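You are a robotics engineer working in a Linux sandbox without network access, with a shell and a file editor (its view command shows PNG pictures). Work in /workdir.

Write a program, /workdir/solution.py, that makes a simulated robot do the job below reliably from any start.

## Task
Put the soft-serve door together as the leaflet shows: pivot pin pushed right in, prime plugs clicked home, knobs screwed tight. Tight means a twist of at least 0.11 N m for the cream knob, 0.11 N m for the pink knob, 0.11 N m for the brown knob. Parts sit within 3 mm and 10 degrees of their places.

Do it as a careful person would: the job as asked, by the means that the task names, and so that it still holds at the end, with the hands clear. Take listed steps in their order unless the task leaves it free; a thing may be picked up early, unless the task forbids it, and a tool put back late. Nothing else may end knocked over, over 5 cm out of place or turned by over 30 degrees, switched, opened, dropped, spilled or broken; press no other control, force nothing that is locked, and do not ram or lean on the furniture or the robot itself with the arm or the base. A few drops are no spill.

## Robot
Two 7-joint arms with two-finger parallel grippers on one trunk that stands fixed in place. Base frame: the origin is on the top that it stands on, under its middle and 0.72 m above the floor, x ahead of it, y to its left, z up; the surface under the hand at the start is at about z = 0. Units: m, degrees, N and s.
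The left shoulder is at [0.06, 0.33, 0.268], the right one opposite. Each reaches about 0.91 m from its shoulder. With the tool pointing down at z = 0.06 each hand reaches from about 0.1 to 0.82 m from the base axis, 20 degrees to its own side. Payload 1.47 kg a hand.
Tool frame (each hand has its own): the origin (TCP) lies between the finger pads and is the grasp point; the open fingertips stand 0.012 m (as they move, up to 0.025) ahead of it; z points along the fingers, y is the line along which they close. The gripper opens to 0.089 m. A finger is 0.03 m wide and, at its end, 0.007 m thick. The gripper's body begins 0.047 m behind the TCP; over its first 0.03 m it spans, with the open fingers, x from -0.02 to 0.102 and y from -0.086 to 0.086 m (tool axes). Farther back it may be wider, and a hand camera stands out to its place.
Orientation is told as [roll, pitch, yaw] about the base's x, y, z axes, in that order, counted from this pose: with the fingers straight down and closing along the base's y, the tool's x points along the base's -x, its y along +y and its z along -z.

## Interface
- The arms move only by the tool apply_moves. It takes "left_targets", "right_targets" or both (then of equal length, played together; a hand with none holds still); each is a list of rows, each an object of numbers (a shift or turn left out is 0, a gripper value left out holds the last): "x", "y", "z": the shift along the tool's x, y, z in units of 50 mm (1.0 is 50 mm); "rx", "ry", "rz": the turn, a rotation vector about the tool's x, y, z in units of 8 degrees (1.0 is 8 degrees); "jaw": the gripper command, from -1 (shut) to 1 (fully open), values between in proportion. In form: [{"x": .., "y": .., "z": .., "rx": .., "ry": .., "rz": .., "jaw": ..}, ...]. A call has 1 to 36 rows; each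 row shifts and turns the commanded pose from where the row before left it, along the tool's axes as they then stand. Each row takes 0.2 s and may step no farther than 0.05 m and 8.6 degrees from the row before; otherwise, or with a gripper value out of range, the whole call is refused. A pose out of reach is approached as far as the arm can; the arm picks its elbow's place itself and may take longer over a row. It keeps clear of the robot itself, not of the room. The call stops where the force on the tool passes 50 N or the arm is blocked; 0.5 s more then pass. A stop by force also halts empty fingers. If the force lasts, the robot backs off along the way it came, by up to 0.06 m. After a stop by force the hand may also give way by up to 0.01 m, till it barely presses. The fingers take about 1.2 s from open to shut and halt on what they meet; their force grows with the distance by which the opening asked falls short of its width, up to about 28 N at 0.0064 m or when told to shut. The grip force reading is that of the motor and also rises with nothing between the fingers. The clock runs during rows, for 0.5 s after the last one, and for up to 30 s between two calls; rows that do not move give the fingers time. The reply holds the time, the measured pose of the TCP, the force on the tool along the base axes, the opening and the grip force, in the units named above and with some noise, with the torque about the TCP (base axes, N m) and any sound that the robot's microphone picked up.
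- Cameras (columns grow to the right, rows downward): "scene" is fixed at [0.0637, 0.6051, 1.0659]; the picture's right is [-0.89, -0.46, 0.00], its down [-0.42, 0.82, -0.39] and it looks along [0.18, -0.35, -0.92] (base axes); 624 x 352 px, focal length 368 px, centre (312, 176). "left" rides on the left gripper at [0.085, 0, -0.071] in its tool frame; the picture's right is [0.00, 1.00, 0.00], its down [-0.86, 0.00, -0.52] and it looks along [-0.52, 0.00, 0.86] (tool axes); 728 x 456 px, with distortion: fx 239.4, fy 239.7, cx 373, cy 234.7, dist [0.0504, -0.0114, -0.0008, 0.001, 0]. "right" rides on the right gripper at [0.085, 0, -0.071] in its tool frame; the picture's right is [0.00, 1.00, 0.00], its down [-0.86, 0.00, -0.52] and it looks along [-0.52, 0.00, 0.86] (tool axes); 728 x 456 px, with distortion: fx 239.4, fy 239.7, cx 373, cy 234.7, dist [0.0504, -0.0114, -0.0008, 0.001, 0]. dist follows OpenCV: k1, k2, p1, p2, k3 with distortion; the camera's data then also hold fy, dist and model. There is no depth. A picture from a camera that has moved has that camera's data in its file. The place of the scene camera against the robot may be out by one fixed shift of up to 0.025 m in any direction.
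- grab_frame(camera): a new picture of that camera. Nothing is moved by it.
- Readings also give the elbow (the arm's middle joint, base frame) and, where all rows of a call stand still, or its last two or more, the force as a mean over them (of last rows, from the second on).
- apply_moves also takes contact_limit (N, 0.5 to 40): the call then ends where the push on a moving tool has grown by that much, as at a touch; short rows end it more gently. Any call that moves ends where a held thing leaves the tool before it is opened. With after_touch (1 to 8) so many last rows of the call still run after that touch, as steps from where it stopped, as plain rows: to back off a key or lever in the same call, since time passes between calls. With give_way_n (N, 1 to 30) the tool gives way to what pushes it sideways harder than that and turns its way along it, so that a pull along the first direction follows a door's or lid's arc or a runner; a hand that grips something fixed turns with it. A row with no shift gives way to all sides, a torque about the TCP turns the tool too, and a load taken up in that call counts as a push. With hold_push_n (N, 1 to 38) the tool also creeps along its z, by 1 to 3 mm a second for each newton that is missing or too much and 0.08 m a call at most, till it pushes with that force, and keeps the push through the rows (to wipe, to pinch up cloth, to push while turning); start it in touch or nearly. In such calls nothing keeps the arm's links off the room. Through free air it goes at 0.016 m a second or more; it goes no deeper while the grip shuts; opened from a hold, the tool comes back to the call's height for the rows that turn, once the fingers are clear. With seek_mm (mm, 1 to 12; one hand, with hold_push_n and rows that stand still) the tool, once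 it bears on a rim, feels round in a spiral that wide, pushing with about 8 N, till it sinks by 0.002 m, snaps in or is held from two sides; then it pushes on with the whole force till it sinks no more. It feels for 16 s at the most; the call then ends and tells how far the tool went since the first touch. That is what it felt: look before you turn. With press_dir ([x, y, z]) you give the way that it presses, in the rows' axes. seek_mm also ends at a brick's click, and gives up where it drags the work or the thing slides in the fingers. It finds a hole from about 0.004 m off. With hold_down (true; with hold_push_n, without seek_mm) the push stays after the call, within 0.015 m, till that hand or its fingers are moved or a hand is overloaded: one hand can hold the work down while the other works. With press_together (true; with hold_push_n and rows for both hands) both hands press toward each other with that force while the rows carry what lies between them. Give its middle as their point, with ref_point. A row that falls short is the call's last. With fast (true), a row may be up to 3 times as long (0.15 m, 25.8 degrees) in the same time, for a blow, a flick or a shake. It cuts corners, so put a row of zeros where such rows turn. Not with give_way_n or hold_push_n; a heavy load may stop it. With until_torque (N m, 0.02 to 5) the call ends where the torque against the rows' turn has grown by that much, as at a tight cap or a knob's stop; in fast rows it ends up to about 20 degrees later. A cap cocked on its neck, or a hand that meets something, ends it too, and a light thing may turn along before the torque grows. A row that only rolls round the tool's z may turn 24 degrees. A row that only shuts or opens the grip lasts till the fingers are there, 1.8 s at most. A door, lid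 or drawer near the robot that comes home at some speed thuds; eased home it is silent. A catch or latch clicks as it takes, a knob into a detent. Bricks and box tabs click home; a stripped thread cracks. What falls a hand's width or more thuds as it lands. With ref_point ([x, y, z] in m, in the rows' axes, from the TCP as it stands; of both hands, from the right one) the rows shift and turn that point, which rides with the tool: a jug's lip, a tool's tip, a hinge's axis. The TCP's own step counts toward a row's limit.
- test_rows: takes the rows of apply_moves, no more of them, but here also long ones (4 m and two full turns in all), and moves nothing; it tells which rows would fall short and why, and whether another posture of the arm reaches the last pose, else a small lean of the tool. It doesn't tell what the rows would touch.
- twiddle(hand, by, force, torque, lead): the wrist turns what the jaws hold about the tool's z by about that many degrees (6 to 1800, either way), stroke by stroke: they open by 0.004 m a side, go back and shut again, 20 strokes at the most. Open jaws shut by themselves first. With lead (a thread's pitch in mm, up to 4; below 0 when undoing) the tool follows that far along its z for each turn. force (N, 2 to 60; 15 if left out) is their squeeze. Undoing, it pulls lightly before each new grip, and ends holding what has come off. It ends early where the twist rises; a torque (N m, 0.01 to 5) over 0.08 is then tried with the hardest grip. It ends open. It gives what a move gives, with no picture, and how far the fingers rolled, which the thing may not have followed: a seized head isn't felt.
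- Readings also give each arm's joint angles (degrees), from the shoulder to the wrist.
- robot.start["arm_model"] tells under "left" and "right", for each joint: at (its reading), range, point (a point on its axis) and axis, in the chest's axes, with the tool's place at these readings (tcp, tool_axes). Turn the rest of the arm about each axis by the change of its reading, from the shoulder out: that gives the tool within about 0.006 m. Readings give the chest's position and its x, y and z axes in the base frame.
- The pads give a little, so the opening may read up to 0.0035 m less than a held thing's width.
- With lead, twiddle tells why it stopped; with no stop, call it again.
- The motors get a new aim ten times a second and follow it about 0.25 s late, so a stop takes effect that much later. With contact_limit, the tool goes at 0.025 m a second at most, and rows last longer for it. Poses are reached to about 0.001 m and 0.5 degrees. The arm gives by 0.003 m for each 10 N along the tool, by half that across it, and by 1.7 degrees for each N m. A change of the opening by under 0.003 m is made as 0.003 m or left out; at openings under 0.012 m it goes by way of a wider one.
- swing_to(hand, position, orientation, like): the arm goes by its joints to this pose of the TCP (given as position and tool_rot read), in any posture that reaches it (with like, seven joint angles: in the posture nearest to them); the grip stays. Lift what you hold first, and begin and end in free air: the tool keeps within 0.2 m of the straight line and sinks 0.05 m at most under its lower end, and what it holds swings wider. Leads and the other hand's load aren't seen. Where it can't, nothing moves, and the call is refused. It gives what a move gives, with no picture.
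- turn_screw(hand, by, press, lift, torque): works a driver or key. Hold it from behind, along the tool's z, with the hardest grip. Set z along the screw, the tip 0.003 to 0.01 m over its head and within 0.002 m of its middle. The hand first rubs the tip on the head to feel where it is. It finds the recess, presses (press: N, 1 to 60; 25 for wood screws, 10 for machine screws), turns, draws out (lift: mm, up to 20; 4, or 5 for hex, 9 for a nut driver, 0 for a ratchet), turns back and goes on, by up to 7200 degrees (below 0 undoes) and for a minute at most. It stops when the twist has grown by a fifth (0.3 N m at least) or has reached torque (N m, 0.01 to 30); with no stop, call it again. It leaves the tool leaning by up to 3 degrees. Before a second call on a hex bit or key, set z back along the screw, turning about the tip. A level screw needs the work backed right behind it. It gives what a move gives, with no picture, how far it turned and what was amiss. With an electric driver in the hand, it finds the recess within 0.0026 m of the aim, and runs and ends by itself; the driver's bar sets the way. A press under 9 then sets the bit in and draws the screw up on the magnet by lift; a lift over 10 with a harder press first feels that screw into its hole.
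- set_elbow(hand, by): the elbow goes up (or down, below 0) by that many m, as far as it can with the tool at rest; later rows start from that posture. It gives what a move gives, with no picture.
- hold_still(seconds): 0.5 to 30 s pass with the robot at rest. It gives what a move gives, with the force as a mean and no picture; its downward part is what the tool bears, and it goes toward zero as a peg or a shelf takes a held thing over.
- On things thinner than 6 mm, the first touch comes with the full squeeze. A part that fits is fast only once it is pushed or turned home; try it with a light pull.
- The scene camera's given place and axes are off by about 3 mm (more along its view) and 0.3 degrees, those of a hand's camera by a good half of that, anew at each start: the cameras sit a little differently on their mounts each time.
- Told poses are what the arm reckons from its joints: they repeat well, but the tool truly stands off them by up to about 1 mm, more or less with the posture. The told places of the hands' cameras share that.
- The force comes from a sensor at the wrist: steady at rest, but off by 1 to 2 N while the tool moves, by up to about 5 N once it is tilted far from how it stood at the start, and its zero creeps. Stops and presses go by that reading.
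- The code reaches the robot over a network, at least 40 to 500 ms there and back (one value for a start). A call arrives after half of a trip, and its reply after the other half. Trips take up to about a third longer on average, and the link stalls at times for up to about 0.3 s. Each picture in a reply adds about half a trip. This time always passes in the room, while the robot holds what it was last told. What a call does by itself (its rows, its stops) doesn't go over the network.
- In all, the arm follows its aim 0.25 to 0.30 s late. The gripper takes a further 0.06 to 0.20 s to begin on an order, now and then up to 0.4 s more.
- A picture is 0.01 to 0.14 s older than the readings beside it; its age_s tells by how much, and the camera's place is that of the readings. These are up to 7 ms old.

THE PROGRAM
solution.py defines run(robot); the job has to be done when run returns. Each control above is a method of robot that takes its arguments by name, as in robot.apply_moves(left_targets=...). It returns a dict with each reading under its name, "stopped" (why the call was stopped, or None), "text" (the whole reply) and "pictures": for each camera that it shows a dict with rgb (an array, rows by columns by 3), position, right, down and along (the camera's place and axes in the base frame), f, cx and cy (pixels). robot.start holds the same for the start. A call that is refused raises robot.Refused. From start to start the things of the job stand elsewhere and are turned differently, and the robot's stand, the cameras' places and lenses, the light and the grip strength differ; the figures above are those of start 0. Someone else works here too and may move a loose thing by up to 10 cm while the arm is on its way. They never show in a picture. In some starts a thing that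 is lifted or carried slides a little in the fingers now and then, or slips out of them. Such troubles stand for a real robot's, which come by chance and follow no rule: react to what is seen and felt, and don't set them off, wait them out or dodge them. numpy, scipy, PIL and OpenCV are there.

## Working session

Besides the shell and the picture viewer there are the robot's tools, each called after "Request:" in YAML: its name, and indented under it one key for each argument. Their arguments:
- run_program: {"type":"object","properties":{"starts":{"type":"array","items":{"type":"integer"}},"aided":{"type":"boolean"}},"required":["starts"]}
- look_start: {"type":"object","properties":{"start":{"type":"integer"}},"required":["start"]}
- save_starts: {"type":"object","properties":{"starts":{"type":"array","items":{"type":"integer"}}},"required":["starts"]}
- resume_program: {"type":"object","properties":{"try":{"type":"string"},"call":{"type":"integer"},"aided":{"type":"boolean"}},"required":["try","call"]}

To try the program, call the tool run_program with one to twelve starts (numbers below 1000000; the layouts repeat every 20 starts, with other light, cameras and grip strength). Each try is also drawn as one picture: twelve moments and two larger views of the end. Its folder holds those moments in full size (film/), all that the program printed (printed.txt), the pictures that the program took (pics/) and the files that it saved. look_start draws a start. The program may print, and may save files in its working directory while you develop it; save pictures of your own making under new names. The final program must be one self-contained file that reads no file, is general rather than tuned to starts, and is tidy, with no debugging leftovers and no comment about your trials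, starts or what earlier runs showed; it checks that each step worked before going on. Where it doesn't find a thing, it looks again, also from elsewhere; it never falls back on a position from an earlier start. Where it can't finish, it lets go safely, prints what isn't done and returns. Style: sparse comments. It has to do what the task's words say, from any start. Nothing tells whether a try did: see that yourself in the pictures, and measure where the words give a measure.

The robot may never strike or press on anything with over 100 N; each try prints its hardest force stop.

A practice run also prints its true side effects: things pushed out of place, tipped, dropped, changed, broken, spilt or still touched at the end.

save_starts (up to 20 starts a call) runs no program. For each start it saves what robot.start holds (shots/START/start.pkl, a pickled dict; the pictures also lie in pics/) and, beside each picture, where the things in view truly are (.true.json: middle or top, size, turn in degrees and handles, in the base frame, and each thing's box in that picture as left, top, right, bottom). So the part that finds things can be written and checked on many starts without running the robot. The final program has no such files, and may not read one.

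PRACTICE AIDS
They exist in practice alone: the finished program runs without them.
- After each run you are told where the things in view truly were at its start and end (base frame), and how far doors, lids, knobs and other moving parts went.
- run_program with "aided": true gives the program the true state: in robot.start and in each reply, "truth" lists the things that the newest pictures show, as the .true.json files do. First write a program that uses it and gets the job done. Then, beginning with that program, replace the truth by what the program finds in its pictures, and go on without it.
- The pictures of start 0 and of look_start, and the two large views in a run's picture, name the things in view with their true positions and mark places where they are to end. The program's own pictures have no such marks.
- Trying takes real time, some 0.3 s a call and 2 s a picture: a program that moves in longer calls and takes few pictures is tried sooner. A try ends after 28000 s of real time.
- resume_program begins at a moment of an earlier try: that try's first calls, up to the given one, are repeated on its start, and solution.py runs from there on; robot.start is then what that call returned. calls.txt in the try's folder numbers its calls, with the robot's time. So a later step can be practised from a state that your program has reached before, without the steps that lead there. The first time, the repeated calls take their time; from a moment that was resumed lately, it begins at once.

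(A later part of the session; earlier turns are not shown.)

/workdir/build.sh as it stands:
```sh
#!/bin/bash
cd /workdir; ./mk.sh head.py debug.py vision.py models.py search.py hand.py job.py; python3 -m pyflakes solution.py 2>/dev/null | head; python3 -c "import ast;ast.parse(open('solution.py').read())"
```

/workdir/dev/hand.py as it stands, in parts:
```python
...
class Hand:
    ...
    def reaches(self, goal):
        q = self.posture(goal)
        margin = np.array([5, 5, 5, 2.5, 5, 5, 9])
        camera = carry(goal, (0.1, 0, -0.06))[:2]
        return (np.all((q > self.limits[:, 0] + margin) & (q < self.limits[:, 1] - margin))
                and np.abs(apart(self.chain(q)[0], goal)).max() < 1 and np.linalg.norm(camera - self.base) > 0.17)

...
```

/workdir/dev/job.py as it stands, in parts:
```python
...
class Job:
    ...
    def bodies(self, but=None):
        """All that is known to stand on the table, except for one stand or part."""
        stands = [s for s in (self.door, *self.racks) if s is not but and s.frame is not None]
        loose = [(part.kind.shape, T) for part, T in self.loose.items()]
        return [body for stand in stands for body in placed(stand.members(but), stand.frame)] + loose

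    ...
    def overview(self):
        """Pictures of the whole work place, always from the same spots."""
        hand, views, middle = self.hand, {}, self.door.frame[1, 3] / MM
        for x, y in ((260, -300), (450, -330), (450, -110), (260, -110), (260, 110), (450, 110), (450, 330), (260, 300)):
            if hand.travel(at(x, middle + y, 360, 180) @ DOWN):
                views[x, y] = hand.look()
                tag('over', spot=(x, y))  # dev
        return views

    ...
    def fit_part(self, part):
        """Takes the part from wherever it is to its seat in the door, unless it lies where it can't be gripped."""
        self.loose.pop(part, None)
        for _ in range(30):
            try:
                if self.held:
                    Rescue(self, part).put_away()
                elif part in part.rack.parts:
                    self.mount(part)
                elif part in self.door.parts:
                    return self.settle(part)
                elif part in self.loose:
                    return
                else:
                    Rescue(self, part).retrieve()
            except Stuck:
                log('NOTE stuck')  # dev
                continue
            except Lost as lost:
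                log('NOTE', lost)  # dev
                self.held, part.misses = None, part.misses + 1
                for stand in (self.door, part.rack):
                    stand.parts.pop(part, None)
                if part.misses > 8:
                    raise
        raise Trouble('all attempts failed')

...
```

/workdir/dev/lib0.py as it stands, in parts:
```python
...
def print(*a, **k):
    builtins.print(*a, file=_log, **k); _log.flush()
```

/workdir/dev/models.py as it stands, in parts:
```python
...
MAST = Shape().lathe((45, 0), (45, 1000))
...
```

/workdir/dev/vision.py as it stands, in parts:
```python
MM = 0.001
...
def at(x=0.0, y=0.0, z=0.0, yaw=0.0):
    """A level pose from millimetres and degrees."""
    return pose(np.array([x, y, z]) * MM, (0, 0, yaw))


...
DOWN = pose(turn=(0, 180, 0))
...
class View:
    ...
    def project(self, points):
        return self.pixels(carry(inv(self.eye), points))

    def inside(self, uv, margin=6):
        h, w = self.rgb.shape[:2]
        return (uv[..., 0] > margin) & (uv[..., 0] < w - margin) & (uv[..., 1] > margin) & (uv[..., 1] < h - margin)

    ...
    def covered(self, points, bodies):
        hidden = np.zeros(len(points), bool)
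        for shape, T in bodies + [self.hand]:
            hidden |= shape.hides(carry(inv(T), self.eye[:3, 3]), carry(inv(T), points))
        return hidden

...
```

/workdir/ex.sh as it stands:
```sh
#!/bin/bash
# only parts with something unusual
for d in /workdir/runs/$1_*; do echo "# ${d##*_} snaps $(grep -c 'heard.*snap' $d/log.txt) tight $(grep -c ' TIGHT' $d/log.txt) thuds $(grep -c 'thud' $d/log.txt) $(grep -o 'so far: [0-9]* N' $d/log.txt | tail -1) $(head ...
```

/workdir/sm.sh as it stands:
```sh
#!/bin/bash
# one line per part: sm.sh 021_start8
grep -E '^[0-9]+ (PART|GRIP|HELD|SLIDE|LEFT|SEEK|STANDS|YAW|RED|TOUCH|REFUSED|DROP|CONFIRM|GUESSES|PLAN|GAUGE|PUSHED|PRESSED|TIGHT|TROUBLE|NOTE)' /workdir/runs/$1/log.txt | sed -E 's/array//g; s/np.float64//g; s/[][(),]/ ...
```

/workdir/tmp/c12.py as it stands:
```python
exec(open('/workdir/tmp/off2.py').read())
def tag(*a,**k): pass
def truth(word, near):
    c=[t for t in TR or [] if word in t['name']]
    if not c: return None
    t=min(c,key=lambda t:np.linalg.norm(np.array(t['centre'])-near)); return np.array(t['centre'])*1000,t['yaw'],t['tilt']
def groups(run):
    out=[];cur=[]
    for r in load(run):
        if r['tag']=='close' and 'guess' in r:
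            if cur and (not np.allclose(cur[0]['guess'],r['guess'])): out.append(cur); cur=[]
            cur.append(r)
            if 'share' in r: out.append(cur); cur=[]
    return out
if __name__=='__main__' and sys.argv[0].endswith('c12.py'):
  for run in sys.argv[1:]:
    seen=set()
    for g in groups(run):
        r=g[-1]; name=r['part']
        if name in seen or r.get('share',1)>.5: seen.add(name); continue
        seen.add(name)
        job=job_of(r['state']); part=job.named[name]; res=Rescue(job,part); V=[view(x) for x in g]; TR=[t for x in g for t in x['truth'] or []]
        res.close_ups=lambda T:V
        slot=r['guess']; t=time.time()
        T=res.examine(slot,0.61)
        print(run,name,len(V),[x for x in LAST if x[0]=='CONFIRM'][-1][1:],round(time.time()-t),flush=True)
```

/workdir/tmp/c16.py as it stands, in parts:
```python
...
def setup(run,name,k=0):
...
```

```bash
cd /workdir; sed -n 205,275p dev/vision.py; cat > tmp/c26.py <<'E'
exec(open('/workdir/tmp/c16.py').read().split('\nif __name')[0])
import copy
job,part,TR=setup('056_start143','right lever',-1)
v0=job.before[0][260,110]; bodies=job.bodies()+[job.leaflet,(MAST,np.eye(4))]
def cover(spots):
    P=np.mgrid[660:-31:-30,600:-601:-30,6:7].reshape(3,-1).T*MM+(0,.25,0); n=0
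    for x,y in spots:
        v=copy.copy(v0); S=at(x-260,y-110); v.eye=S@v0.eye; v.tool=S@v0.tool
        n=n+(v.inside(v.project(P))&~v.covered(P,bodies))
    for x,row in zip(range(660,-31,-30),n.reshape(24,-1)): print(f'{x:4}',' '.join(str(min(9,k)) if k else '.' for k in row))
cover(((260, -300), (450, -330), (450, -110), (260, -110), (260, 110), (450, 110), (450, 330), (260, 300)))
print()
cover(((260, -300), (370,-450),(540,-420), (450, -300), (450, -110), (260, -110), (260, 110), (450, 110), (450, 300),(540,420),(370,450), (260, 300)))
for y in (-450,450):
  for x in (370,540): print(x,y,job.hand.reaches(at(x,250+y,360,180)@DOWN))
E
python3 tmp/c26.py
```

```text
        self.tool = pose(tcp)
        self.tool[:3, :3] = u @ vt @ MOUNT[:3, :3].T
        self.eye = self.tool @ MOUNT @ trim
        self.hand = hand_shape(opening), self.tool
        self.focal = np.array([pic['f'], pic.get('fy', pic['f'])])
        self.centre = np.array([pic['cx'], pic['cy']])
        self.dist = np.array(pic.get('dist', np.zeros(5)), float)

    def pixels(self, local):
        """Pixels of points given in the camera's frame."""
        k1, k2, p1, p2, k3 = self.dist
        x, y = np.clip(local[..., :2] / np.maximum(local[..., 2:], 1e-3), -1.9, 1.9).T
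        r2 = x * x + y * y
        s = 1 + r2 * (k1 + r2 * (k2 + r2 * k3))
        bent = np.array([x * s + 2 * p1 * x * y + p2 * (r2 + 2 * x * x), y * s + p1 * (r2 + 2 * y * y) + 2 * p2 * x * y])
        return bent.T * self.focal + self.centre

    def project(self, points):
        return self.pixels(carry(inv(self.eye), points))

    def inside(self, uv, margin=6):
        h, w = self.rgb.shape[:2]
        return (uv[..., 0] > margin) & (uv[..., 0] < w - margin) & (uv[..., 1] > margin) & (uv[..., 1] < h - margin)

    def sample(self, uv, image=None):
        image = self.rgb if image is None else image
        flat = uv.reshape(-1, 2).astype(np.float32)
        pad = np.r_[flat, np.zeros((-len(flat) % 512, 2), np.float32)].reshape(-1, 512, 2)
        out = cv2.remap(image, pad, None, cv2.INTER_LINEAR, borderMode=cv2.BORDER_REPLICATE)
        return out.reshape((-1,) + image.shape[2:])[:len(flat)].reshape(uv.shape[:-1] + image.shape[2:])

    def contrast(self, uv, normal, offsets):
        """Edge strength across each point's normal, at each offset (px)."""
        tangent = normal[:, ::-1] * (1, -1)
        s = np.r_[offsets[0] - 0.5, offsets, offsets[-1] + 0.5]
        grid = uv[:, None, None] + s[:, None, None] * normal[:, None, None] + np.array([[-1.5], [0], [1.5]]) * tangent[:, None, None]
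        colour = self.sample(grid).mean(2)
        step = colour[:, 2:] - colour[:, :-2]
        grey = step.mean(2)
        tint = np.linalg.norm(step - grey[..., None], axis=2)
        return np.hypot(grey, 1.5 * tint) / (colour[:, 1:-1].mean(2) + 0.25)

    def rays(self, uv):
        K = np.array([[self.focal[0], 0, self.centre[0]], [0, self.focal[1], self.centre[1]], [0, 0, 1]])
        flat = cv2.undistortPoints(np.reshape(uv, (-1, 1, 2)).astype(float), K, self.dist)[:, 0]
        return np.c_[flat, np.ones(len(flat))] @ self.eye[:3, :3].T

    def covered(self, points, bodies):
        hidden = np.zeros(len(points), bool)
        for shape, T in bodies + [self.hand]:
            hidden |= shape.hides(carry(inv(T), self.eye[:3, 3]), carry(inv(T), points))
        return hidden

    def clear_pixels(self):
        """A mask of the picture that is 1 where the hand is not in the way."""
        h, w = self.rgb.shape[:2]
        uv = np.stack(np.meshgrid(np.arange(2, w, 4), np.arange(2, h, 4)), -1)
        free = ~self.covered(self.eye[:3, 3] + self.rays(uv), []).reshape(uv.shape[:2])
        return cv2.resize(cv2.erode(free.astype(np.uint8), np.ones((3, 3))), (w, h)).astype(np.float32)

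    def edges(self, bodies, others):
        """The bodies' edge points that show here, with their pixels and normals."""
        points, tangents = [], []
        for shape, T in bodies:
            p, t, real = shape.edges(carry(inv(T), self.eye[:3, 3]))
            points.append(carry(T, p[real]))
            tangents.append(t[real] @ T[:3, :3].T)
        points, tangents = np.vstack(points), np.vstack(tangents)
        uv = self.project(points)
        normal = (self.project(points + tangents * 1e-4) - uv)[:, ::-1] * (1, -1)
        length = np.linalg.norm(normal, axis=1)
 660 . . . . . . . . . . . . . . . . . . . . . . . . . . . . . . . . . . . . . . . . .
 630 . . . . . . . . . . . . . . . . . . . . . . . . . . . . . . . . . . . . . . . . .
 600 1 1 1 1 1 1 1 1 1 1 . . . . . . . . . . . . . 1 2 2 2 2 2 2 2 2 2 2 2 2 2 2 2 1 1
 570 1 1 1 1 1 1 1 1 1 1 . . . . . . . . . . . . . . 2 2 2 2 2 2 2 2 2 2 2 2 2 2 2 2 1
 540 2 1 1 1 1 1 1 1 1 1 . . . . . . . . . . . . . . 2 2 2 2 2 2 2 2 3 3 2 2 2 2 2 2 2
 510 2 1 1 1 1 1 1 1 1 1 . . . . . . . . . . . . . . 2 2 2 2 2 2 3 3 3 3 2 2 2 2 2 2 2
 480 2 2 2 1 1 1 1 1 1 1 . . . . . . . . . . . . . . 2 2 2 2 2 3 3 3 3 3 3 2 2 2 2 2 2
 450 2 2 2 2 2 2 1 1 1 1 . . . . . . . . . . . . . . 2 2 2 3 3 3 3 3 3 3 3 3 2 2 2 2 2
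 420 3 4 4 4 5 5 4 4 4 2 . . . . . . . . . . . . . . 5 6 6 7 7 6 6 6 5 5 5 5 4 4 4 3 3
 390 4 4 4 5 5 5 5 5 6 6 7 7 7 7 8 8 8 8 8 8 8 8 8 8 8 8 7 7 7 7 6 6 6 5 5 5 5 4 4 4 3
 360 4 4 5 5 5 5 5 . . 7 7 7 7 8 8 8 8 8 8 8 8 8 8 8 8 8 8 7 7 7 7 6 6 5 5 5 5 5 4 4 4
 330 4 5 5 5 5 5 . . . . . 7 8 8 8 8 8 8 8 8 8 8 8 8 8 8 8 8 7 7 7 6 6 6 5 5 5 5 5 4 4
 300 4 5 5 5 5 6 6 6 . . . . 8 8 8 8 8 8 8 8 8 8 8 8 8 8 8 8 7 7 . . . 2 6 5 5 5 5 4 4
 270 5 5 5 5 5 6 6 7 7 7 4 . 8 7 6 2 6 8 8 8 8 8 8 8 6 1 6 . . . . . . 2 6 5 5 5 5 5 4
 240 5 5 5 5 6 6 7 7 7 7 7 7 7 5 4 2 1 . . . . . . . 1 2 4 . . . . . . . 5 6 5 5 5 5 5
 210 5 5 5 6 6 6 7 6 2 . . 6 6 5 4 3 2 . . . . . . . 2 3 4 5 . . . . . . 5 6 6 5 5 5 5
 180 5 5 6 6 6 7 7 4 . . . . . . 4 3 2 2 . . . . . 2 2 4 4 5 . . . . . . 4 6 6 6 5 5 5
 150 5 5 6 6 7 7 6 4 . . . . . . 3 4 3 3 1 1 . 1 1 3 3 4 5 6 . . . . . . . 7 6 6 5 5 5
 120 5 6 6 7 7 7 6 2 . . . . . . 3 4 3 3 2 1 2 2 2 3 3 4 4 6 5 . . . . . . 5 6 6 6 5 5
  90 6 6 6 7 7 7 4 1 . . . . . 4 6 6 6 5 5 5 6 5 5 5 5 5 7 7 6 . . . . 1 2 3 6 6 6 6 5
  60 6 6 7 7 7 6 4 . . . . . . 5 7 6 6 6 5 5 6 5 5 6 6 6 7 7 7 6 2 3 3 3 5 4 5 6 6 6 5
  30 6 7 7 7 7 8 7 5 3 1 . . . 6 6 6 6 6 5 6 6 7 5 6 6 6 6 7 . . 5 7 6 6 7 7 7 7 6 6 6
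   0 7 7 7 7 8 8 8 8 7 6 5 4 5 7 7 6 6 7 6 6 6 7 6 7 6 7 7 . . . 3 7 8 8 8 8 7 7 7 6 6
 -30 7 7 7 8 8 8 8 7 7 7 8 8 7 8 7 8 8 8 8 8 8 8 8 8 7 7 8 5 . . 2 5 7 7 7 7 7 7 7 7 6

 660 1 1 1 1 1 1 1 1 1 1 1 1 1 1 1 1 1 1 2 2 2 2 2 1 1 1 1 1 1 1 1 1 1 1 1 1 1 1 1 1 1
 630 1 1 1 1 1 1 1 1 1 1 1 1 1 1 1 1 1 2 2 2 2 2 2 1 1 1 1 1 1 1 1 1 1 1 1 1 1 1 1 1 1
 600 2 2 2 2 2 2 2 2 1 1 1 1 1 1 1 1 2 2 2 2 2 2 2 3 3 3 3 3 3 3 3 3 3 3 3 3 3 3 3 2 2
 570 2 2 2 2 2 2 2 2 1 1 . . . . . . . . . . . . . . 3 3 3 3 3 3 3 3 3 3 3 3 3 3 3 3 2
 540 4 3 3 3 3 3 3 3 3 2 . . . . . . . . . . . . . . 3 3 3 3 3 4 4 4 5 5 4 4 4 4 4 4 4
 510 4 3 3 3 3 3 3 3 3 2 . . . . . . . . . . . . . . 4 4 4 4 4 4 5 5 5 5 4 4 4 4 4 4 4
 480 4 4 4 3 3 3 3 3 3 2 . . . . . . . . . . . . . . 4 4 4 4 4 5 5 5 5 5 5 4 4 4 4 4 4
 450 4 4 4 4 4 4 3 3 3 2 . . . . . . . . . . . . . . 4 4 4 5 5 5 5 5 5 5 5 5 4 4 4 4 4
 420 5 6 6 6 7 7 6 6 6 4 . . . . . . . . . . . . . . 7 8 8 9 9 9 8 8 7 7 7 7 6 6 6 5 5
 390 6 6 6 7 7 7 7 7 8 9 8 8 8 8 9 9 9 9 9 9 9 9 9 9 9 9 9 9 9 9 9 8 8 7 7 7 7 6 6 6 5
 360 6 6 7 7 7 7 7 . . 9 9 9 9 9 9 9 9 9 9 9 9 9 9 9 9 9 9 9 9 9 9 9 8 7 7 7 7 7 6 6 6
 330 6 7 7 7 7 7 . . . . . 9 9 9 9 9 9 9 9 9 9 9 9 9 9 9 9 9 9 9 9 9 8 8 7 7 7 7 7 6 6
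 300 6 7 7 7 7 8 8 9 . . . . 9 9 9 9 9 9 9 9 9 9 9 9 9 9 9 9 9 9 . . . 4 8 7 7 7 7 6 6
 270 7 7 7 7 7 8 9 9 9 9 6 . 9 9 9 4 8 9 9 9 9 9 9 9 8 3 9 . . . . . . 4 8 7 7 7 7 7 6
 240 7 7 7 7 8 9 9 9 9 9 9 9 9 7 6 4 2 . . . . . . . 2 4 6 . . . . . . . 7 8 7 7 7 7 7
 210 7 7 7 8 8 9 9 9 4 . . 9 8 7 6 5 4 1 . . . . . 1 4 5 6 7 . . . . . . 7 8 8 7 7 7 7
 180 7 7 8 8 9 9 9 6 . . . . . . 6 5 4 3 . . . . . 3 4 6 6 7 . . . . . . 6 9 8 8 7 7 7
 150 7 7 8 9 9 9 9 6 . . . . . . 3 6 5 5 2 1 . 1 2 5 5 6 7 8 . . . . . . . 9 9 8 7 7 7
 120 7 8 9 9 9 9 8 4 . . . . . . 4 6 5 5 3 3 4 4 3 5 5 6 6 8 5 . . . . . . 7 9 8 8 7 7
  90 8 8 9 9 9 9 6 3 . . . . . 4 7 8 8 7 8 8 6 8 8 7 7 7 9 9 8 . . . . 1 4 5 8 9 8 8 7
  60 8 9 9 9 9 9 6 . . . . . . 5 9 9 8 9 8 8 8 8 8 9 8 8 9 9 9 6 2 5 3 4 8 6 7 8 9 8 7
  30 9 9 9 9 9 9 9 7 4 1 . . . 8 9 9 9 9 8 9 9 9 8 9 9 9 9 9 . . 7 9 8 8 9 9 9 9 9 8 8
   0 9 9 9 9 9 9 9 9 9 9 7 6 7 8 9 9 9 9 9 9 9 9 9 9 9 9 9 . . . 5 9 9 9 9 9 9 9 9 9 8
 -30 9 9 9 9 9 9 9 9 9 9 9 9 9 9 9 9 9 9 9 9 9 9 9 9 9 9 9 5 . . 4 7 9 9 9 9 9 9 9 9 9
370 -450 True
540 -450 False
370 450 True
540 450 True
```

```bash
cd /workdir; python3 - <<'E'
s=open('dev/job.py').read()
s=s.replace("""        for x, y in ((260, -300), (450, -330), (450, -110), (260, -110), (260, 110), (450, 110), (450, 330), (260, 300)):
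""","""        spots = (260, 110), (450, 110), (450, 300), (530, 420), (370, 450), (260, 300)
        for x, y in [(x, -y) for x, y in spots[::-1]] + list(spots):
""")
s=s.replace("for _ in range(30):\n            try:","for _ in range(50):\n            try:").replace("part.misses > 8","part.misses > 12")
open('dev/job.py','w').write(s)
E
./build.sh
```

```text
(no output)
```

Request:
run_program:
  starts: [148,149,150,151,152,153,154,155,156,157,158,159]

```text
start 148: the program ran to its end; ended at 1672 s after 756 calls; force stops 0; side effects: none; picture: runs/058_start148/film.png
truly, at the start (base frame, m): spout seal middle [0.384, 0.522, 0.021], turned -95.0 degrees; spout liner middle [0.125, 0.579, 0.052], turned -89.0 degrees; draw valve middle [0.07, 0.578, 0.048], turned -89.0 degrees; draw lever middle [0.23, -0.028, 0.042], turned -88.0 degrees; spout seal middle [0.379, 0.467, 0.021], turned -95.0 degrees; spout liner middle [0.126, 0.524, 0.052], turned -89.0 degrees; draw valve middle [0.071, 0.523, 0.048], turned -89.0 degrees; draw lever middle [0.233, -0.083, 0.042], turned -88.0 degrees; spout seal middle [0.375, 0.412, 0.021], turned -95.0 degrees; spout liner middle [0.127, 0.469, 0.052], turned -89.0 degrees; draw valve middle [0.072, 0.468, 0.048], turned -89.0 degrees; draw lever middle [0.235, -0.138, 0.042], turned -88.0 degrees; pivot pin middle [0.342, -0.082, 0.032], turned 16.0 degrees; vanilla card middle [0.164, -0.126, 0.045], turned -88.0 degrees; chocolate card middle [0.161, -0.046, 0.045], turned -88.0 degrees; cream knob middle [0.287, -0.081, 0.039], turned -88.0 degrees
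truly, at the end (base frame, m): spout seal middle [0.235, 0.305, 0.124], turned -98.0 degrees; spout liner middle [0.236, 0.305, 0.091], turned -92.0 degrees; draw valve middle [0.236, 0.304, 0.122], turned -91.0 degrees; draw lever middle [0.219, 0.305, 0.173], turned -92.0 degrees; spout seal middle [0.236, 0.25, 0.124], turned -91.0 degrees; spout liner middle [0.236, 0.25, 0.091], turned -94.0 degrees; draw valve middle [0.236, 0.249, 0.122], turned -94.0 degrees; draw lever middle [0.219, 0.25, 0.173], turned -91.0 degrees; spout liner middle [0.236, 0.195, 0.091], turned -120.0 degrees; draw valve middle [0.235, 0.194, 0.122], turned -94.0 degrees; draw lever middle [0.219, 0.194, 0.173], turned -91.0 degrees; pivot pin middle [0.203, 0.236, 0.147], turned 0.0 degrees; vanilla card middle [0.279, 0.306, 0.152], turned -90.0 degrees; chocolate card middle [0.278, 0.195, 0.152], turned -90.0 degrees; cream knob middle [0.203, 0.305, 0.221], turned -92.0 degrees; pink knob middle [0.203, 0.25, 0.221], turned -91.0 degrees

start 149: the program ran to its end; ended at 1486 s after 739 calls; force stops 0; side effects: none; picture: runs/058_start149/film.png
truly, at the start (base frame, m): spout seal middle [0.369, 0.079, 0.021], turned -85.0 degrees; spout liner middle [0.224, 0.051, 0.052], turned -104.0 degrees; draw valve middle [0.17, 0.065, 0.048], turned -104.0 degrees; draw lever middle [0.181, -0.512, 0.042], turned -88.0 degrees; spout seal middle [0.373, 0.024, 0.021], turned -85.0 degrees; spout liner middle [0.21, -0.002, 0.052], turned -104.0 degrees; draw valve middle [0.157, 0.011, 0.048], turned -104.0 degrees; draw lever middle [0.183, -0.567, 0.042], turned -88.0 degrees; spout seal middle [0.378, -0.031, 0.021], turned -85.0 degrees; spout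 liner middle [0.197, -0.056, 0.052], turned -104.0 degrees; draw valve middle [0.143, -0.042, 0.048], turned -104.0 degrees; draw lever middle [0.186, -0.622, 0.042], turned -88.0 degrees; pivot pin middle [0.293, -0.565, 0.032], turned 16.0 degrees; vanilla card middle [0.115, -0.61, 0.045], turned -88.0 degrees; chocolate card middle [0.111, -0.53, 0.045], turned -88.0 degrees; cream knob middle [0.238, -0.565, 0.039], turned -88.0 degrees
truly, at the end (base frame, m): spout seal middle [0.236, -0.195, 0.124], turned -89.0 degrees; spout liner middle [0.236, -0.195, 0.091], turned -94.0 degrees; draw valve middle [0.236, -0.196, 0.122], turned -93.0 degrees; draw lever middle [0.218, -0.195, 0.173], turned -92.0 degrees; spout seal middle [0.235, -0.251, 0.124], turned -90.0 degrees; spout liner middle [0.236, -0.25, 0.091], turned -91.0 degrees; draw valve middle [0.236, -0.251, 0.122], turned -92.0 degrees; draw lever middle [0.218, -0.25, 0.173], turned -90.0 degrees; spout seal middle [0.236, -0.306, 0.124], turned -92.0 degrees; spout liner middle [0.236, -0.305, 0.091], turned -94.0 degrees; draw valve middle [0.236, -0.306, 0.122], turned -94.0 degrees; draw lever middle [0.219, -0.305, 0.173], turned -92.0 degrees; pivot pin middle [0.203, -0.264, 0.147], turned 180.0 degrees; vanilla card middle [0.278, -0.195, 0.152], turned -90.0 degrees; chocolate card middle [0.278, -0.305, 0.152], turned -90.0 degrees; cream knob middle [0.203, -0.195, 0.221], turned -89.0 degrees

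start 150: the program ran to its end; ended at 1498 s after 752 calls; force stops 0; side effects: none; picture: runs/058_start150/film.png
truly, at the start (base frame, m): spout seal middle [0.338, 0.565, 0.021], turned -104.0 degrees; spout liner middle [0.214, 0.56, 0.052], turned -109.0 degrees; draw valve middle [0.162, 0.578, 0.048], turned -109.0 degrees; draw lever middle [0.291, -0.029, 0.042], turned -116.0 degrees; spout seal middle [0.324, 0.512, 0.021], turned -104.0 degrees; spout liner middle [0.196, 0.508, 0.052], turned -109.0 degrees; draw valve middle [0.144, 0.526, 0.048], turned -109.0 degrees; draw lever middle [0.268, -0.079, 0.042], turned -116.0 degrees; spout seal middle [0.311, 0.458, 0.021], turned -104.0 degrees; spout liner middle [0.178, 0.456, 0.052], turned -109.0 degrees; draw valve middle [0.126, 0.474, 0.048], turned -109.0 degrees; draw lever middle [0.244, -0.128, 0.042], turned -116.0 degrees; pivot pin middle [0.365, -0.129, 0.032], turned -12.0 degrees; vanilla card middle [0.187, -0.084, 0.045], turned -116.0 degrees; chocolate card middle [0.221, -0.012, 0.045], turned -116.0 degrees; cream knob middle [0.317, -0.102, 0.039], turned -116.0 degrees
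truly, at the end (base frame, m): spout seal middle [0.236, 0.304, 0.124], turned -91.0 degrees; spout liner middle [0.236, 0.305, 0.091], turned -91.0 degrees; draw valve middle [0.236, 0.304, 0.122], turned -91.0 degrees; draw lever middle [0.219, 0.305, 0.173], turned -90.0 degrees; spout seal middle [0.236, 0.249, 0.124], turned -91.0 degrees; spout liner middle [0.236, 0.25, 0.091], turned -92.0 degrees; draw valve middle [0.236, 0.249, 0.122], turned -94.0 degrees; draw lever middle [0.219, 0.25, 0.173], turned -92.0 degrees; spout seal middle [0.236, 0.194, 0.124], turned -93.0 degrees; spout liner middle [0.236, 0.195, 0.091], turned -123.0 degrees; draw valve middle [0.236, 0.194, 0.122], turned -92.0 degrees; draw lever middle [0.219, 0.195, 0.173], turned -90.0 degrees; pivot pin middle [0.203, 0.236, 0.147], turned 14.0 degrees; vanilla card middle [0.278, 0.305, 0.152], turned -90.0 degrees; chocolate card middle [0.278, 0.194, 0.152], turned -90.0 degrees; cream knob middle [0.203, 0.305, 0.221], turned -82.0 degrees

start 151: the program ran to its end; ended at 1679 s after 744 calls; force stops 0; side effects: none; picture: runs/058_start151/film.png
truly, at the start (base frame, m): spout seal middle [0.334, 0.102, 0.021], turned -94.0 degrees; spout liner middle [0.239, 0.134, 0.052], turned -93.0 degrees; draw lever middle [0.154, -0.511, 0.042], turned -90.0 degrees; spout seal middle [0.33, 0.047, 0.021], turned -94.0 degrees; spout liner middle [0.237, 0.079, 0.052], turned -93.0 degrees; draw lever middle [0.154, -0.566, 0.042], turned -90.0 degrees; spout seal middle [0.327, -0.008, 0.021], turned -94.0 degrees; spout liner middle [0.234, 0.024, 0.052], turned -93.0 degrees; draw valve middle [0.179, 0.026, 0.048], turned -93.0 degrees;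 draw lever middle [0.155, -0.621, 0.042], turned -90.0 degrees; pivot pin middle [0.264, -0.569, 0.032], turned 14.0 degrees; vanilla card middle [0.084, -0.606, 0.045], turned -90.0 degrees; chocolate card middle [0.084, -0.526, 0.045], turned -90.0 degrees; cream knob middle [0.209, -0.566, 0.039], turned -90.0 degrees; pink knob middle [0.209, -0.621, 0.039], turned -90.0 degrees; brown knob middle [0.209, -0.511, 0.039], turned -90.0 degrees
truly, at the end (base frame, m): spout seal middle [0.235, -0.195, 0.124], turned -92.0 degrees; spout liner middle [0.236, -0.195, 0.091], turned -93.0 degrees; draw valve middle [0.236, -0.196, 0.122], turned -93.0 degrees; draw lever middle [0.218, -0.195, 0.173], turned -90.0 degrees; spout seal middle [0.236, -0.25, 0.124], turned -90.0 degrees; spout liner middle [0.235, -0.251, 0.091], turned -89.0 degrees; draw valve middle [0.236, -0.251, 0.122], turned -91.0 degrees; draw lever middle [0.218, -0.25, 0.173], turned -92.0 degrees; spout seal middle [0.235, -0.305, 0.124], turned -89.0 degrees; spout liner middle [0.235, -0.305, 0.091], turned -89.0 degrees; draw valve middle [0.236, -0.306, 0.122], turned -93.0 degrees; draw lever middle [0.219, -0.305, 0.173], turned -92.0 degrees; pivot pin middle [0.203, -0.264, 0.147], turned 8.0 degrees; vanilla card middle [0.278, -0.194, 0.152], turned -90.0 degrees; chocolate card middle [0.278, -0.305, 0.152], turned -90.0 degrees; cream knob middle [0.203, -0.195, 0.221], turned -89.0 degrees

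start 152: the program ran to its end; ended at 1500 s after 741 calls; force stops 0; side effects: none; picture: runs/058_start152/film.png
truly, at the start (base frame, m): spout seal middle [0.325, 0.109, 0.021], turned -84.0 degrees; spout liner middle [0.237, 0.13, 0.052], turned -102.0 degrees; draw valve middle [0.183, 0.141, 0.048], turned -102.0 degrees; draw lever middle [0.285, -0.44, 0.042], turned -92.0 degrees; spout seal middle [0.331, 0.055, 0.021], turned -84.0 degrees; spout liner middle [0.225, 0.076, 0.052], turned -102.0 degrees; draw valve middle [0.171, 0.088, 0.048], turned -102.0 degrees; draw lever middle [0.283, -0.495, 0.042], turned -92.0 degrees; spout seal middle [0.337, 0.0, 0.021], turned -84.0 degrees; spout liner middle [0.214, 0.022, 0.052], turned -102.0 degrees; draw valve middle [0.16, 0.034, 0.048], turned -102.0 degrees; draw lever middle [0.282, -0.55, 0.042], turned -92.0 degrees; pivot pin middle [0.393, -0.501, 0.032], turned 12.0 degrees; vanilla card middle [0.212, -0.533, 0.045], turned -92.0 degrees; chocolate card middle [0.214, -0.453, 0.045], turned -92.0 degrees; cream knob middle [0.338, -0.497, 0.039], turned -92.0 degrees
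truly, at the end (base frame, m): spout seal middle [0.236, -0.195, 0.124], turned -85.0 degrees; spout liner middle [0.235, -0.195, 0.091], turned -92.0 degrees; draw valve middle [0.236, -0.196, 0.122], turned -92.0 degrees; draw lever middle [0.218, -0.195, 0.173], turned -91.0 degrees; spout seal middle [0.235, -0.251, 0.124], turned -90.0 degrees; spout liner middle [0.235, -0.251, 0.091], turned -89.0 degrees; draw valve middle [0.235, -0.251, 0.122], turned -94.0 degrees; draw lever middle [0.218, -0.25, 0.173], turned -92.0 degrees; spout seal middle [0.235, -0.305, 0.124], turned -84.0 degrees; spout liner middle [0.235, -0.306, 0.091], turned -91.0 degrees; draw valve middle [0.235, -0.306, 0.122], turned -91.0 degrees; draw lever middle [0.218, -0.306, 0.173], turned -93.0 degrees; pivot pin middle [0.203, -0.264, 0.147], turned -179.0 degrees; vanilla card middle [0.278, -0.196, 0.152], turned -90.0 degrees; chocolate card middle [0.278, -0.305, 0.152], turned -90.0 degrees; cream knob middle [0.203, -0.195, 0.221], turned -91.0 degrees

start 153: the program ran to its end; ended at 1572 s after 742 calls; force stops 0; side effects: none; picture: runs/058_start153/film.png
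truly, at the start (base frame, m): spout seal middle [0.34, 0.019, 0.021], turned -58.0 degrees; spout liner middle [0.203, 0.113, 0.052], turned -84.0 degrees; draw valve middle [0.149, 0.108, 0.048], turned -84.0 degrees; draw lever middle [0.25, -0.505, 0.042], turned -76.0 degrees; spout seal middle [0.369, -0.027, 0.021], turned -58.0 degrees; spout liner middle [0.209, 0.058, 0.052], turned -84.0 degrees; draw valve middle [0.154, 0.053, 0.048], turned -84.0 degrees; draw lever middle [0.263, -0.559, 0.042], turned -76.0 degrees; spout seal middle [0.399, -0.074, 0.021], turned -58.0 degrees; spout liner middle [0.214, 0.003, 0.052], turned -84.0 degrees; draw valve middle [0.16, -0.002, 0.048], turned -84.0 degrees; draw lever middle [0.277, -0.612, 0.042], turned -76.0 degrees; pivot pin middle [0.37, -0.535, 0.032], turned 28.0 degrees; vanilla card middle [0.205, -0.614, 0.045], turned -76.0 degrees; chocolate card middle [0.185, -0.537, 0.045], turned -76.0 degrees; cream knob middle [0.316, -0.545, 0.039], turned -76.0 degrees
truly, at the end (base frame, m): spout seal middle [0.235, -0.195, 0.124], turned -93.0 degrees; spout liner middle [0.236, -0.195, 0.091], turned -94.0 degrees; draw valve middle [0.236, -0.196, 0.122], turned -94.0 degrees; draw lever middle [0.218, -0.195, 0.173], turned -90.0 degrees; spout seal middle [0.236, -0.25, 0.124], turned -91.0 degrees; spout liner middle [0.235, -0.251, 0.091], turned -91.0 degrees; draw valve middle [0.235, -0.251, 0.122], turned -91.0 degrees; draw lever middle [0.218, -0.25, 0.173], turned -91.0 degrees; spout seal middle [0.236, -0.305, 0.124], turned -88.0 degrees; spout liner middle [0.235, -0.305, 0.091], turned -78.0 degrees; draw valve middle [0.236, -0.306, 0.122], turned -94.0 degrees; draw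 lever middle [0.218, -0.306, 0.173], turned -92.0 degrees; pivot pin middle [0.203, -0.264, 0.147], turned 0.0 degrees; vanilla card middle [0.278, -0.195, 0.152], turned -90.0 degrees; chocolate card middle [0.277, -0.306, 0.152], turned -90.0 degrees; cream knob middle [0.203, -0.195, 0.221], turned -90.0 degrees

start 154: the program ran to its end; ended at 1420 s after 756 calls; force stops 0; side effects: none; picture: runs/058_start154/film.png
truly, at the start (base frame, m): spout seal middle [0.327, 0.18, 0.021], turned -89.0 degrees; spout liner middle [0.188, 0.196, 0.052], turned -71.0 degrees; draw valve middle [0.136, 0.178, 0.048], turned -71.0 degrees; draw lever middle [0.21, -0.424, 0.042], turned -71.0 degrees; spout seal middle [0.327, 0.125, 0.021], turned -89.0 degrees; spout liner middle [0.206, 0.144, 0.052], turned -71.0 degrees; draw valve middle [0.154, 0.126, 0.048], turned -71.0 degrees; draw lever middle [0.227, -0.476, 0.042], turned -71.0 degrees; spout seal middle [0.328, 0.07, 0.021], turned -89.0 degrees; spout liner middle [0.224, 0.091, 0.052], turned -71.0 degrees; draw valve middle [0.172, 0.074, 0.048], turned -71.0 degrees; draw lever middle [0.245, -0.528, 0.042], turned -71.0 degrees; pivot pin middle [0.332, -0.444, 0.032], turned 33.0 degrees; vanilla card middle [0.173, -0.537, 0.045], turned -71.0 degrees; chocolate card middle [0.148, -0.461, 0.045], turned -71.0 degrees; cream knob middle [0.279, -0.458, 0.039], turned -71.0 degrees
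truly, at the end (base frame, m): spout seal middle [0.236, -0.095, 0.124], turned -93.0 degrees; spout liner middle [0.236, -0.095, 0.091], turned -65.0 degrees; draw valve middle [0.236, -0.096, 0.122], turned -94.0 degrees; draw lever middle [0.218, -0.095, 0.173], turned -92.0 degrees; spout seal middle [0.236, -0.15, 0.124], turned -89.0 degrees; spout liner middle [0.235, -0.151, 0.091], turned -89.0 degrees; draw valve middle [0.235, -0.151, 0.122], turned -94.0 degrees; draw lever middle [0.219, -0.151, 0.173], turned -92.0 degrees; spout seal middle [0.236, -0.205, 0.124], turned -92.0 degrees; spout liner middle [0.235, -0.205, 0.091], turned -91.0 degrees; draw valve middle [0.236, -0.206, 0.122], turned -92.0 degrees; draw lever middle [0.218, -0.205, 0.173], turned -90.0 degrees; pivot pin middle [0.203, -0.164, 0.147], turned 180.0 degrees; vanilla card middle [0.278, -0.095, 0.152], turned -90.0 degrees; chocolate card middle [0.278, -0.205, 0.152], turned -90.0 degrees; pink knob middle [0.203, -0.15, 0.221], turned -92.0 degrees

start 155: the program ran to its end; ended at 1439 s after 748 calls; force stops 0; side effects: none; picture: runs/058_start155/film.png
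truly, at the start (base frame, m): spout seal middle [0.334, 0.545, 0.021], turned -107.0 degrees; spout liner middle [0.109, 0.588, 0.052], turned -82.0 degrees; draw valve middle [0.054, 0.58, 0.048], turned -82.0 degrees; draw lever middle [0.259, 0.005, 0.042], turned -83.0 degrees; spout seal middle [0.318, 0.492, 0.021], turned -107.0 degrees; spout liner middle [0.117, 0.534, 0.052], turned -82.0 degrees; draw valve middle [0.062, 0.526, 0.048], turned -82.0 degrees; draw lever middle [0.266, -0.05, 0.042], turned -83.0 degrees; spout seal middle [0.303, 0.44, 0.021], turned -107.0 degrees; spout liner middle [0.125, 0.479, 0.052], turned -82.0 degrees; draw valve middle [0.07, 0.471, 0.048], turned -82.0 degrees; draw lever middle [0.272, -0.104, 0.042], turned -83.0 degrees; pivot pin middle [0.375, -0.04, 0.032], turned 20.0 degrees; vanilla card middle [0.2, -0.098, 0.045], turned -83.0 degrees; chocolate card middle [0.191, -0.018, 0.045], turned -83.0 degrees; cream knob middle [0.32, -0.043, 0.039], turned -83.0 degrees
truly, at the end (base frame, m): spout seal middle [0.236, 0.304, 0.124], turned -93.0 degrees; spout liner middle [0.236, 0.305, 0.091], turned -94.0 degrees; draw valve middle [0.236, 0.304, 0.122], turned -94.0 degrees; draw lever middle [0.219, 0.305, 0.173], turned -90.0 degrees; spout seal middle [0.236, 0.25, 0.124], turned -90.0 degrees; spout liner middle [0.236, 0.25, 0.091], turned -92.0 degrees; draw valve middle [0.236, 0.249, 0.122], turned -94.0 degrees; draw lever middle [0.219, 0.249, 0.173], turned -91.0 degrees; spout seal middle [0.236, 0.194, 0.124], turned -104.0 degrees; spout liner middle [0.236, 0.195, 0.091], turned -115.0 degrees; draw valve middle [0.236, 0.194, 0.122], turned -94.0 degrees; draw lever middle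 [0.219, 0.195, 0.173], turned -90.0 degrees; pivot pin middle [0.203, 0.236, 0.147], turned 1.0 degrees; vanilla card middle [0.278, 0.305, 0.152], turned -90.0 degrees; chocolate card middle [0.278, 0.194, 0.152], turned -90.0 degrees; cream knob middle [0.203, 0.305, 0.221], turned -98.0 degrees

start 156: the program ran to its end; ended at 1822 s after 745 calls; force stops 0; side effects: none; picture: runs/058_start156/film.png
truly, at the start (base frame, m): spout seal middle [0.324, 0.097, 0.021], turned -90.0 degrees; spout liner middle [0.241, 0.121, 0.052], turned -94.0 degrees; draw valve middle [0.186, 0.125, 0.048], turned -94.0 degrees; draw lever middle [0.238, -0.515, 0.042], turned -89.0 degrees; spout seal middle [0.324, 0.042, 0.021], turned -90.0 degrees; spout liner middle [0.237, 0.066, 0.052], turned -94.0 degrees; draw valve middle [0.182, 0.07, 0.048], turned -94.0 degrees; draw lever middle [0.239, -0.57, 0.042], turned -89.0 degrees; spout seal middle [0.323, -0.013, 0.021], turned -90.0 degrees; spout liner middle [0.233, 0.011, 0.052], turned -94.0 degrees; draw valve middle [0.178, 0.015, 0.048], turned -94.0 degrees; draw lever middle [0.239, -0.625, 0.042], turned -89.0 degrees; pivot pin middle [0.348, -0.571, 0.032], turned 15.0 degrees; vanilla card middle [0.169, -0.611, 0.045], turned -89.0 degrees; chocolate card middle [0.168, -0.531, 0.045], turned -89.0 degrees; cream knob middle [0.293, -0.569, 0.039], turned -89.0 degrees
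truly, at the end (base frame, m): spout seal middle [0.235, -0.195, 0.124], turned -92.0 degrees; spout liner middle [0.235, -0.195, 0.091], turned -92.0 degrees; draw valve middle [0.236, -0.196, 0.122], turned -92.0 degrees; draw lever middle [0.218, -0.195, 0.173], turned -91.0 degrees; spout seal middle [0.235, -0.25, 0.124], turned -90.0 degrees; spout liner middle [0.235, -0.25, 0.091], turned -86.0 degrees; draw valve middle [0.235, -0.251, 0.122], turned -94.0 degrees; draw lever middle [0.218, -0.25, 0.173], turned -90.0 degrees; spout seal middle [0.236, -0.305, 0.124], turned -93.0 degrees; spout liner middle [0.235, -0.306, 0.091], turned -91.0 degrees; draw valve middle [0.236, -0.306, 0.122], turned -92.0 degrees; draw lever middle [0.218, -0.305, 0.173], turned -92.0 degrees; pivot pin middle [0.203, -0.264, 0.147], turned 179.0 degrees; vanilla card middle [0.278, -0.195, 0.152], turned -90.0 degrees; chocolate card middle [0.277, -0.305, 0.152], turned -90.0 degrees; cream knob middle [0.203, -0.195, 0.221], turned -91.0 degrees

start 157: the program ran to its end; ended at 1492 s after 756 calls; force stops 0; side effects: none; picture: runs/058_start157/film.png
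truly, at the start (base frame, m): spout seal middle [0.344, 0.533, 0.021], turned -102.0 degrees; spout liner middle [0.157, 0.58, 0.052], turned -92.0 degrees; draw valve middle [0.102, 0.581, 0.048], turned -92.0 degrees; draw lever middle [0.246, 0.003, 0.042], turned -101.0 degrees; spout seal middle [0.333, 0.479, 0.021], turned -102.0 degrees; spout liner middle [0.155, 0.525, 0.052], turned -92.0 degrees; draw valve middle [0.1, 0.526, 0.048], turned -92.0 degrees; draw lever middle [0.235, -0.051, 0.042], turned -101.0 degrees; spout seal middle [0.321, 0.425, 0.021], turned -102.0 degrees; spout liner middle [0.154, 0.47, 0.052], turned -92.0 degrees; draw valve middle [0.099, 0.471, 0.048], turned -92.0 degrees; draw lever middle [0.225, -0.105, 0.042], turned -101.0 degrees; pivot pin middle [0.343, -0.075, 0.032], turned 3.0 degrees; vanilla card middle [0.159, -0.078, 0.045], turned -101.0 degrees; chocolate card middle [0.174, 0.001, 0.045], turned -101.0 degrees; cream knob middle [0.289, -0.061, 0.039], turned -101.0 degrees
truly, at the end (base frame, m): spout seal middle [0.235, 0.305, 0.124], turned -94.0 degrees; spout liner middle [0.236, 0.305, 0.091], turned -93.0 degrees; draw valve middle [0.236, 0.304, 0.122], turned -93.0 degrees; draw lever middle [0.219, 0.305, 0.173], turned -91.0 degrees; spout seal middle [0.236, 0.25, 0.124], turned -91.0 degrees; spout liner middle [0.236, 0.249, 0.091], turned -90.0 degrees; draw valve middle [0.236, 0.249, 0.122], turned -91.0 degrees; draw lever middle [0.219, 0.25, 0.173], turned -91.0 degrees; spout seal middle [0.235, 0.195, 0.124], turned -100.0 degrees; spout liner middle [0.236, 0.195, 0.091], turned -121.0 degrees; draw valve middle [0.236, 0.194, 0.122], turned -91.0 degrees; draw lever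 middle [0.219, 0.195, 0.173], turned -91.0 degrees; pivot pin middle [0.203, 0.237, 0.147], turned 167.0 degrees; vanilla card middle [0.278, 0.304, 0.152], turned -89.0 degrees; chocolate card middle [0.278, 0.195, 0.152], turned -90.0 degrees; cream knob middle [0.203, 0.305, 0.221], turned -90.0 degrees

start 158: the program ran to its end; ended at 1487 s after 759 calls; force stops 0; side effects: none; picture: runs/058_start158/film.png
truly, at the start (base frame, m): spout seal middle [0.353, 0.582, 0.021], turned -104.0 degrees; spout liner middle [0.123, 0.602, 0.052], turned -73.0 degrees; draw valve middle [0.07, 0.587, 0.048], turned -73.0 degrees; draw lever middle [0.266, 0.025, 0.042], turned -95.0 degrees; spout seal middle [0.339, 0.529, 0.021], turned -104.0 degrees; spout liner middle [0.138, 0.55, 0.052], turned -73.0 degrees; draw valve middle [0.086, 0.534, 0.048], turned -73.0 degrees; draw lever middle [0.261, -0.03, 0.042], turned -95.0 degrees; spout seal middle [0.326, 0.476, 0.021], turned -104.0 degrees; spout liner middle [0.154, 0.497, 0.052], turned -73.0 degrees; draw valve middle [0.101, 0.481, 0.048], turned -73.0 degrees; draw lever middle [0.256, -0.084, 0.042], turned -95.0 degrees; pivot pin middle [0.37, -0.043, 0.032], turned 8.0 degrees; vanilla card middle [0.187, -0.063, 0.045], turned -95.0 degrees; chocolate card middle [0.195, 0.017, 0.045], turned -95.0 degrees; cream knob middle [0.315, -0.035, 0.039], turned -95.0 degrees
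truly, at the end (base frame, m): spout seal middle [0.235, 0.305, 0.124], turned -83.0 degrees; spout liner middle [0.236, 0.305, 0.091], turned -93.0 degrees; draw valve middle [0.236, 0.304, 0.122], turned -93.0 degrees; draw lever middle [0.219, 0.305, 0.173], turned -91.0 degrees; spout seal middle [0.236, 0.249, 0.124], turned -81.0 degrees; spout liner middle [0.236, 0.249, 0.091], turned -90.0 degrees; draw valve middle [0.236, 0.249, 0.122], turned -94.0 degrees; draw lever middle [0.219, 0.25, 0.173], turned -91.0 degrees; spout seal middle [0.236, 0.194, 0.124], turned -90.0 degrees; spout liner middle [0.236, 0.194, 0.091], turned -91.0 degrees; draw valve middle [0.236, 0.194, 0.122], turned -94.0 degrees; draw lever middle [0.219, 0.195, 0.173], turned -91.0 degrees; pivot pin middle [0.203, 0.236, 0.147], turned 3.0 degrees; vanilla card middle [0.278, 0.305, 0.152], turned -90.0 degrees; chocolate card middle [0.278, 0.195, 0.152], turned -89.0 degrees; cream knob middle [0.203, 0.305, 0.221], turned -91.0 degrees

start 159: the program ran to its end; ended at 1664 s after 843 calls; force stops 0; side effects: none; picture: runs/058_start159/film.png
truly, at the start (base frame, m): spout seal middle [0.432, 0.09, 0.021], turned -101.0 degrees; spout liner middle [0.232, 0.055, 0.052], turned -96.0 degrees; draw valve middle [0.178, 0.061, 0.048], turned -96.0 degrees; draw lever middle [0.107, -0.527, 0.042], turned -70.0 degrees; spout seal middle [0.421, 0.036, 0.021], turned -101.0 degrees; spout liner middle [0.226, 0.0, 0.052], turned -96.0 degrees; draw valve middle [0.172, 0.006, 0.048], turned -96.0 degrees; draw lever middle [0.126, -0.579, 0.042], turned -70.0 degrees; spout seal middle [0.411, -0.018, 0.021], turned -101.0 degrees; spout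 liner middle [0.22, -0.055, 0.052], turned -96.0 degrees; draw valve middle [0.166, -0.049, 0.048], turned -96.0 degrees; draw lever middle [0.144, -0.63, 0.042], turned -70.0 degrees; pivot pin middle [0.23, -0.544, 0.032], turned 34.0 degrees; vanilla card middle [0.073, -0.64, 0.045], turned -70.0 degrees; chocolate card middle [0.046, -0.565, 0.045], turned -70.0 degrees; cream knob middle [0.177, -0.56, 0.039], turned -70.0 degrees
truly, at the end (base frame, m): spout seal middle [0.235, -0.195, 0.124], turned -89.0 degrees; spout liner middle [0.235, -0.195, 0.091], turned -85.0 degrees; draw valve middle [0.235, -0.196, 0.122], turned -94.0 degrees; draw lever middle [0.218, -0.196, 0.173], turned -92.0 degrees; spout seal middle [0.235, -0.25, 0.124], turned -90.0 degrees; spout liner middle [0.235, -0.25, 0.091], turned -78.0 degrees; draw valve middle [0.236, -0.251, 0.122], turned -94.0 degrees; draw lever middle [0.219, -0.25, 0.173], turned -91.0 degrees; spout seal middle [0.235, -0.305, 0.124], turned -105.0 degrees; spout liner middle [0.236, -0.305, 0.091], turned -91.0 degrees; draw valve middle [0.236, -0.306, 0.122], turned -92.0 degrees; draw lever middle [0.219, -0.305, 0.173], turned -91.0 degrees; pivot pin middle [0.203, -0.265, 0.147], turned 0.0 degrees; vanilla card middle [0.278, -0.195, 0.152], turned -90.0 degrees; chocolate card middle [0.278, -0.305, 0.152], turned -90.0 degrees; cream knob middle [0.203, -0.195, 0.221], turned -93.0 degrees
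```

```bash
cd /workdir; W=1000 ./ex.sh 058; grep -h -o 'so far: [0-9.]* N' runs/058*/log.txt | sort | uniq -c; cat runs/058*/printed.txt; grep -h 'heard' runs/058*/log.txt | sed 's/.*heard/heard/' | cut -c1-60 | sort | uniq -c
```

```text
# start148 snaps 2 tight 3 thuds 0  
# start149 snaps 2 tight 3 thuds 0  
# start150 snaps 2 tight 3 thuds 0  
m lever:|SLIDE 0 0 0 0 0 4.5 0.35 0.52 ok
# start151 snaps 2 tight 3 thuds 0  
# start152 snaps 2 tight 3 thuds 0  
# start153 snaps 2 tight 3 thuds 0  
# start154 snaps 2 tight 3 thuds 0  
# start155 snaps 2 tight 3 thuds 0  
# start156 snaps 2 tight 3 thuds 0  
# start157 snaps 2 tight 3 thuds 0  
v card:L 9.7|SEEK 9.3|GAUGE 14.8 False ok
# start158 snaps 2 tight 3 thuds 0  
l lever:|SLIDE 0 0 0 0 0 -4 0.37 0.45 ok
c card:L 7.1|SEEK 6.7|GAUGE 6.9 False ok
# start159 snaps 2 tight 3 thuds 0  
l lever:SLIDE sag 8 -6 122 70|stuck|P stand> 0 0|C 0.67 384 -664 33 0 e|P home 6 11 0 -15|P home> 0 -15|L 2.1|SEEK 2.0|C 0.78 107 -525 40 0 e ok
     24 heard: snap
```

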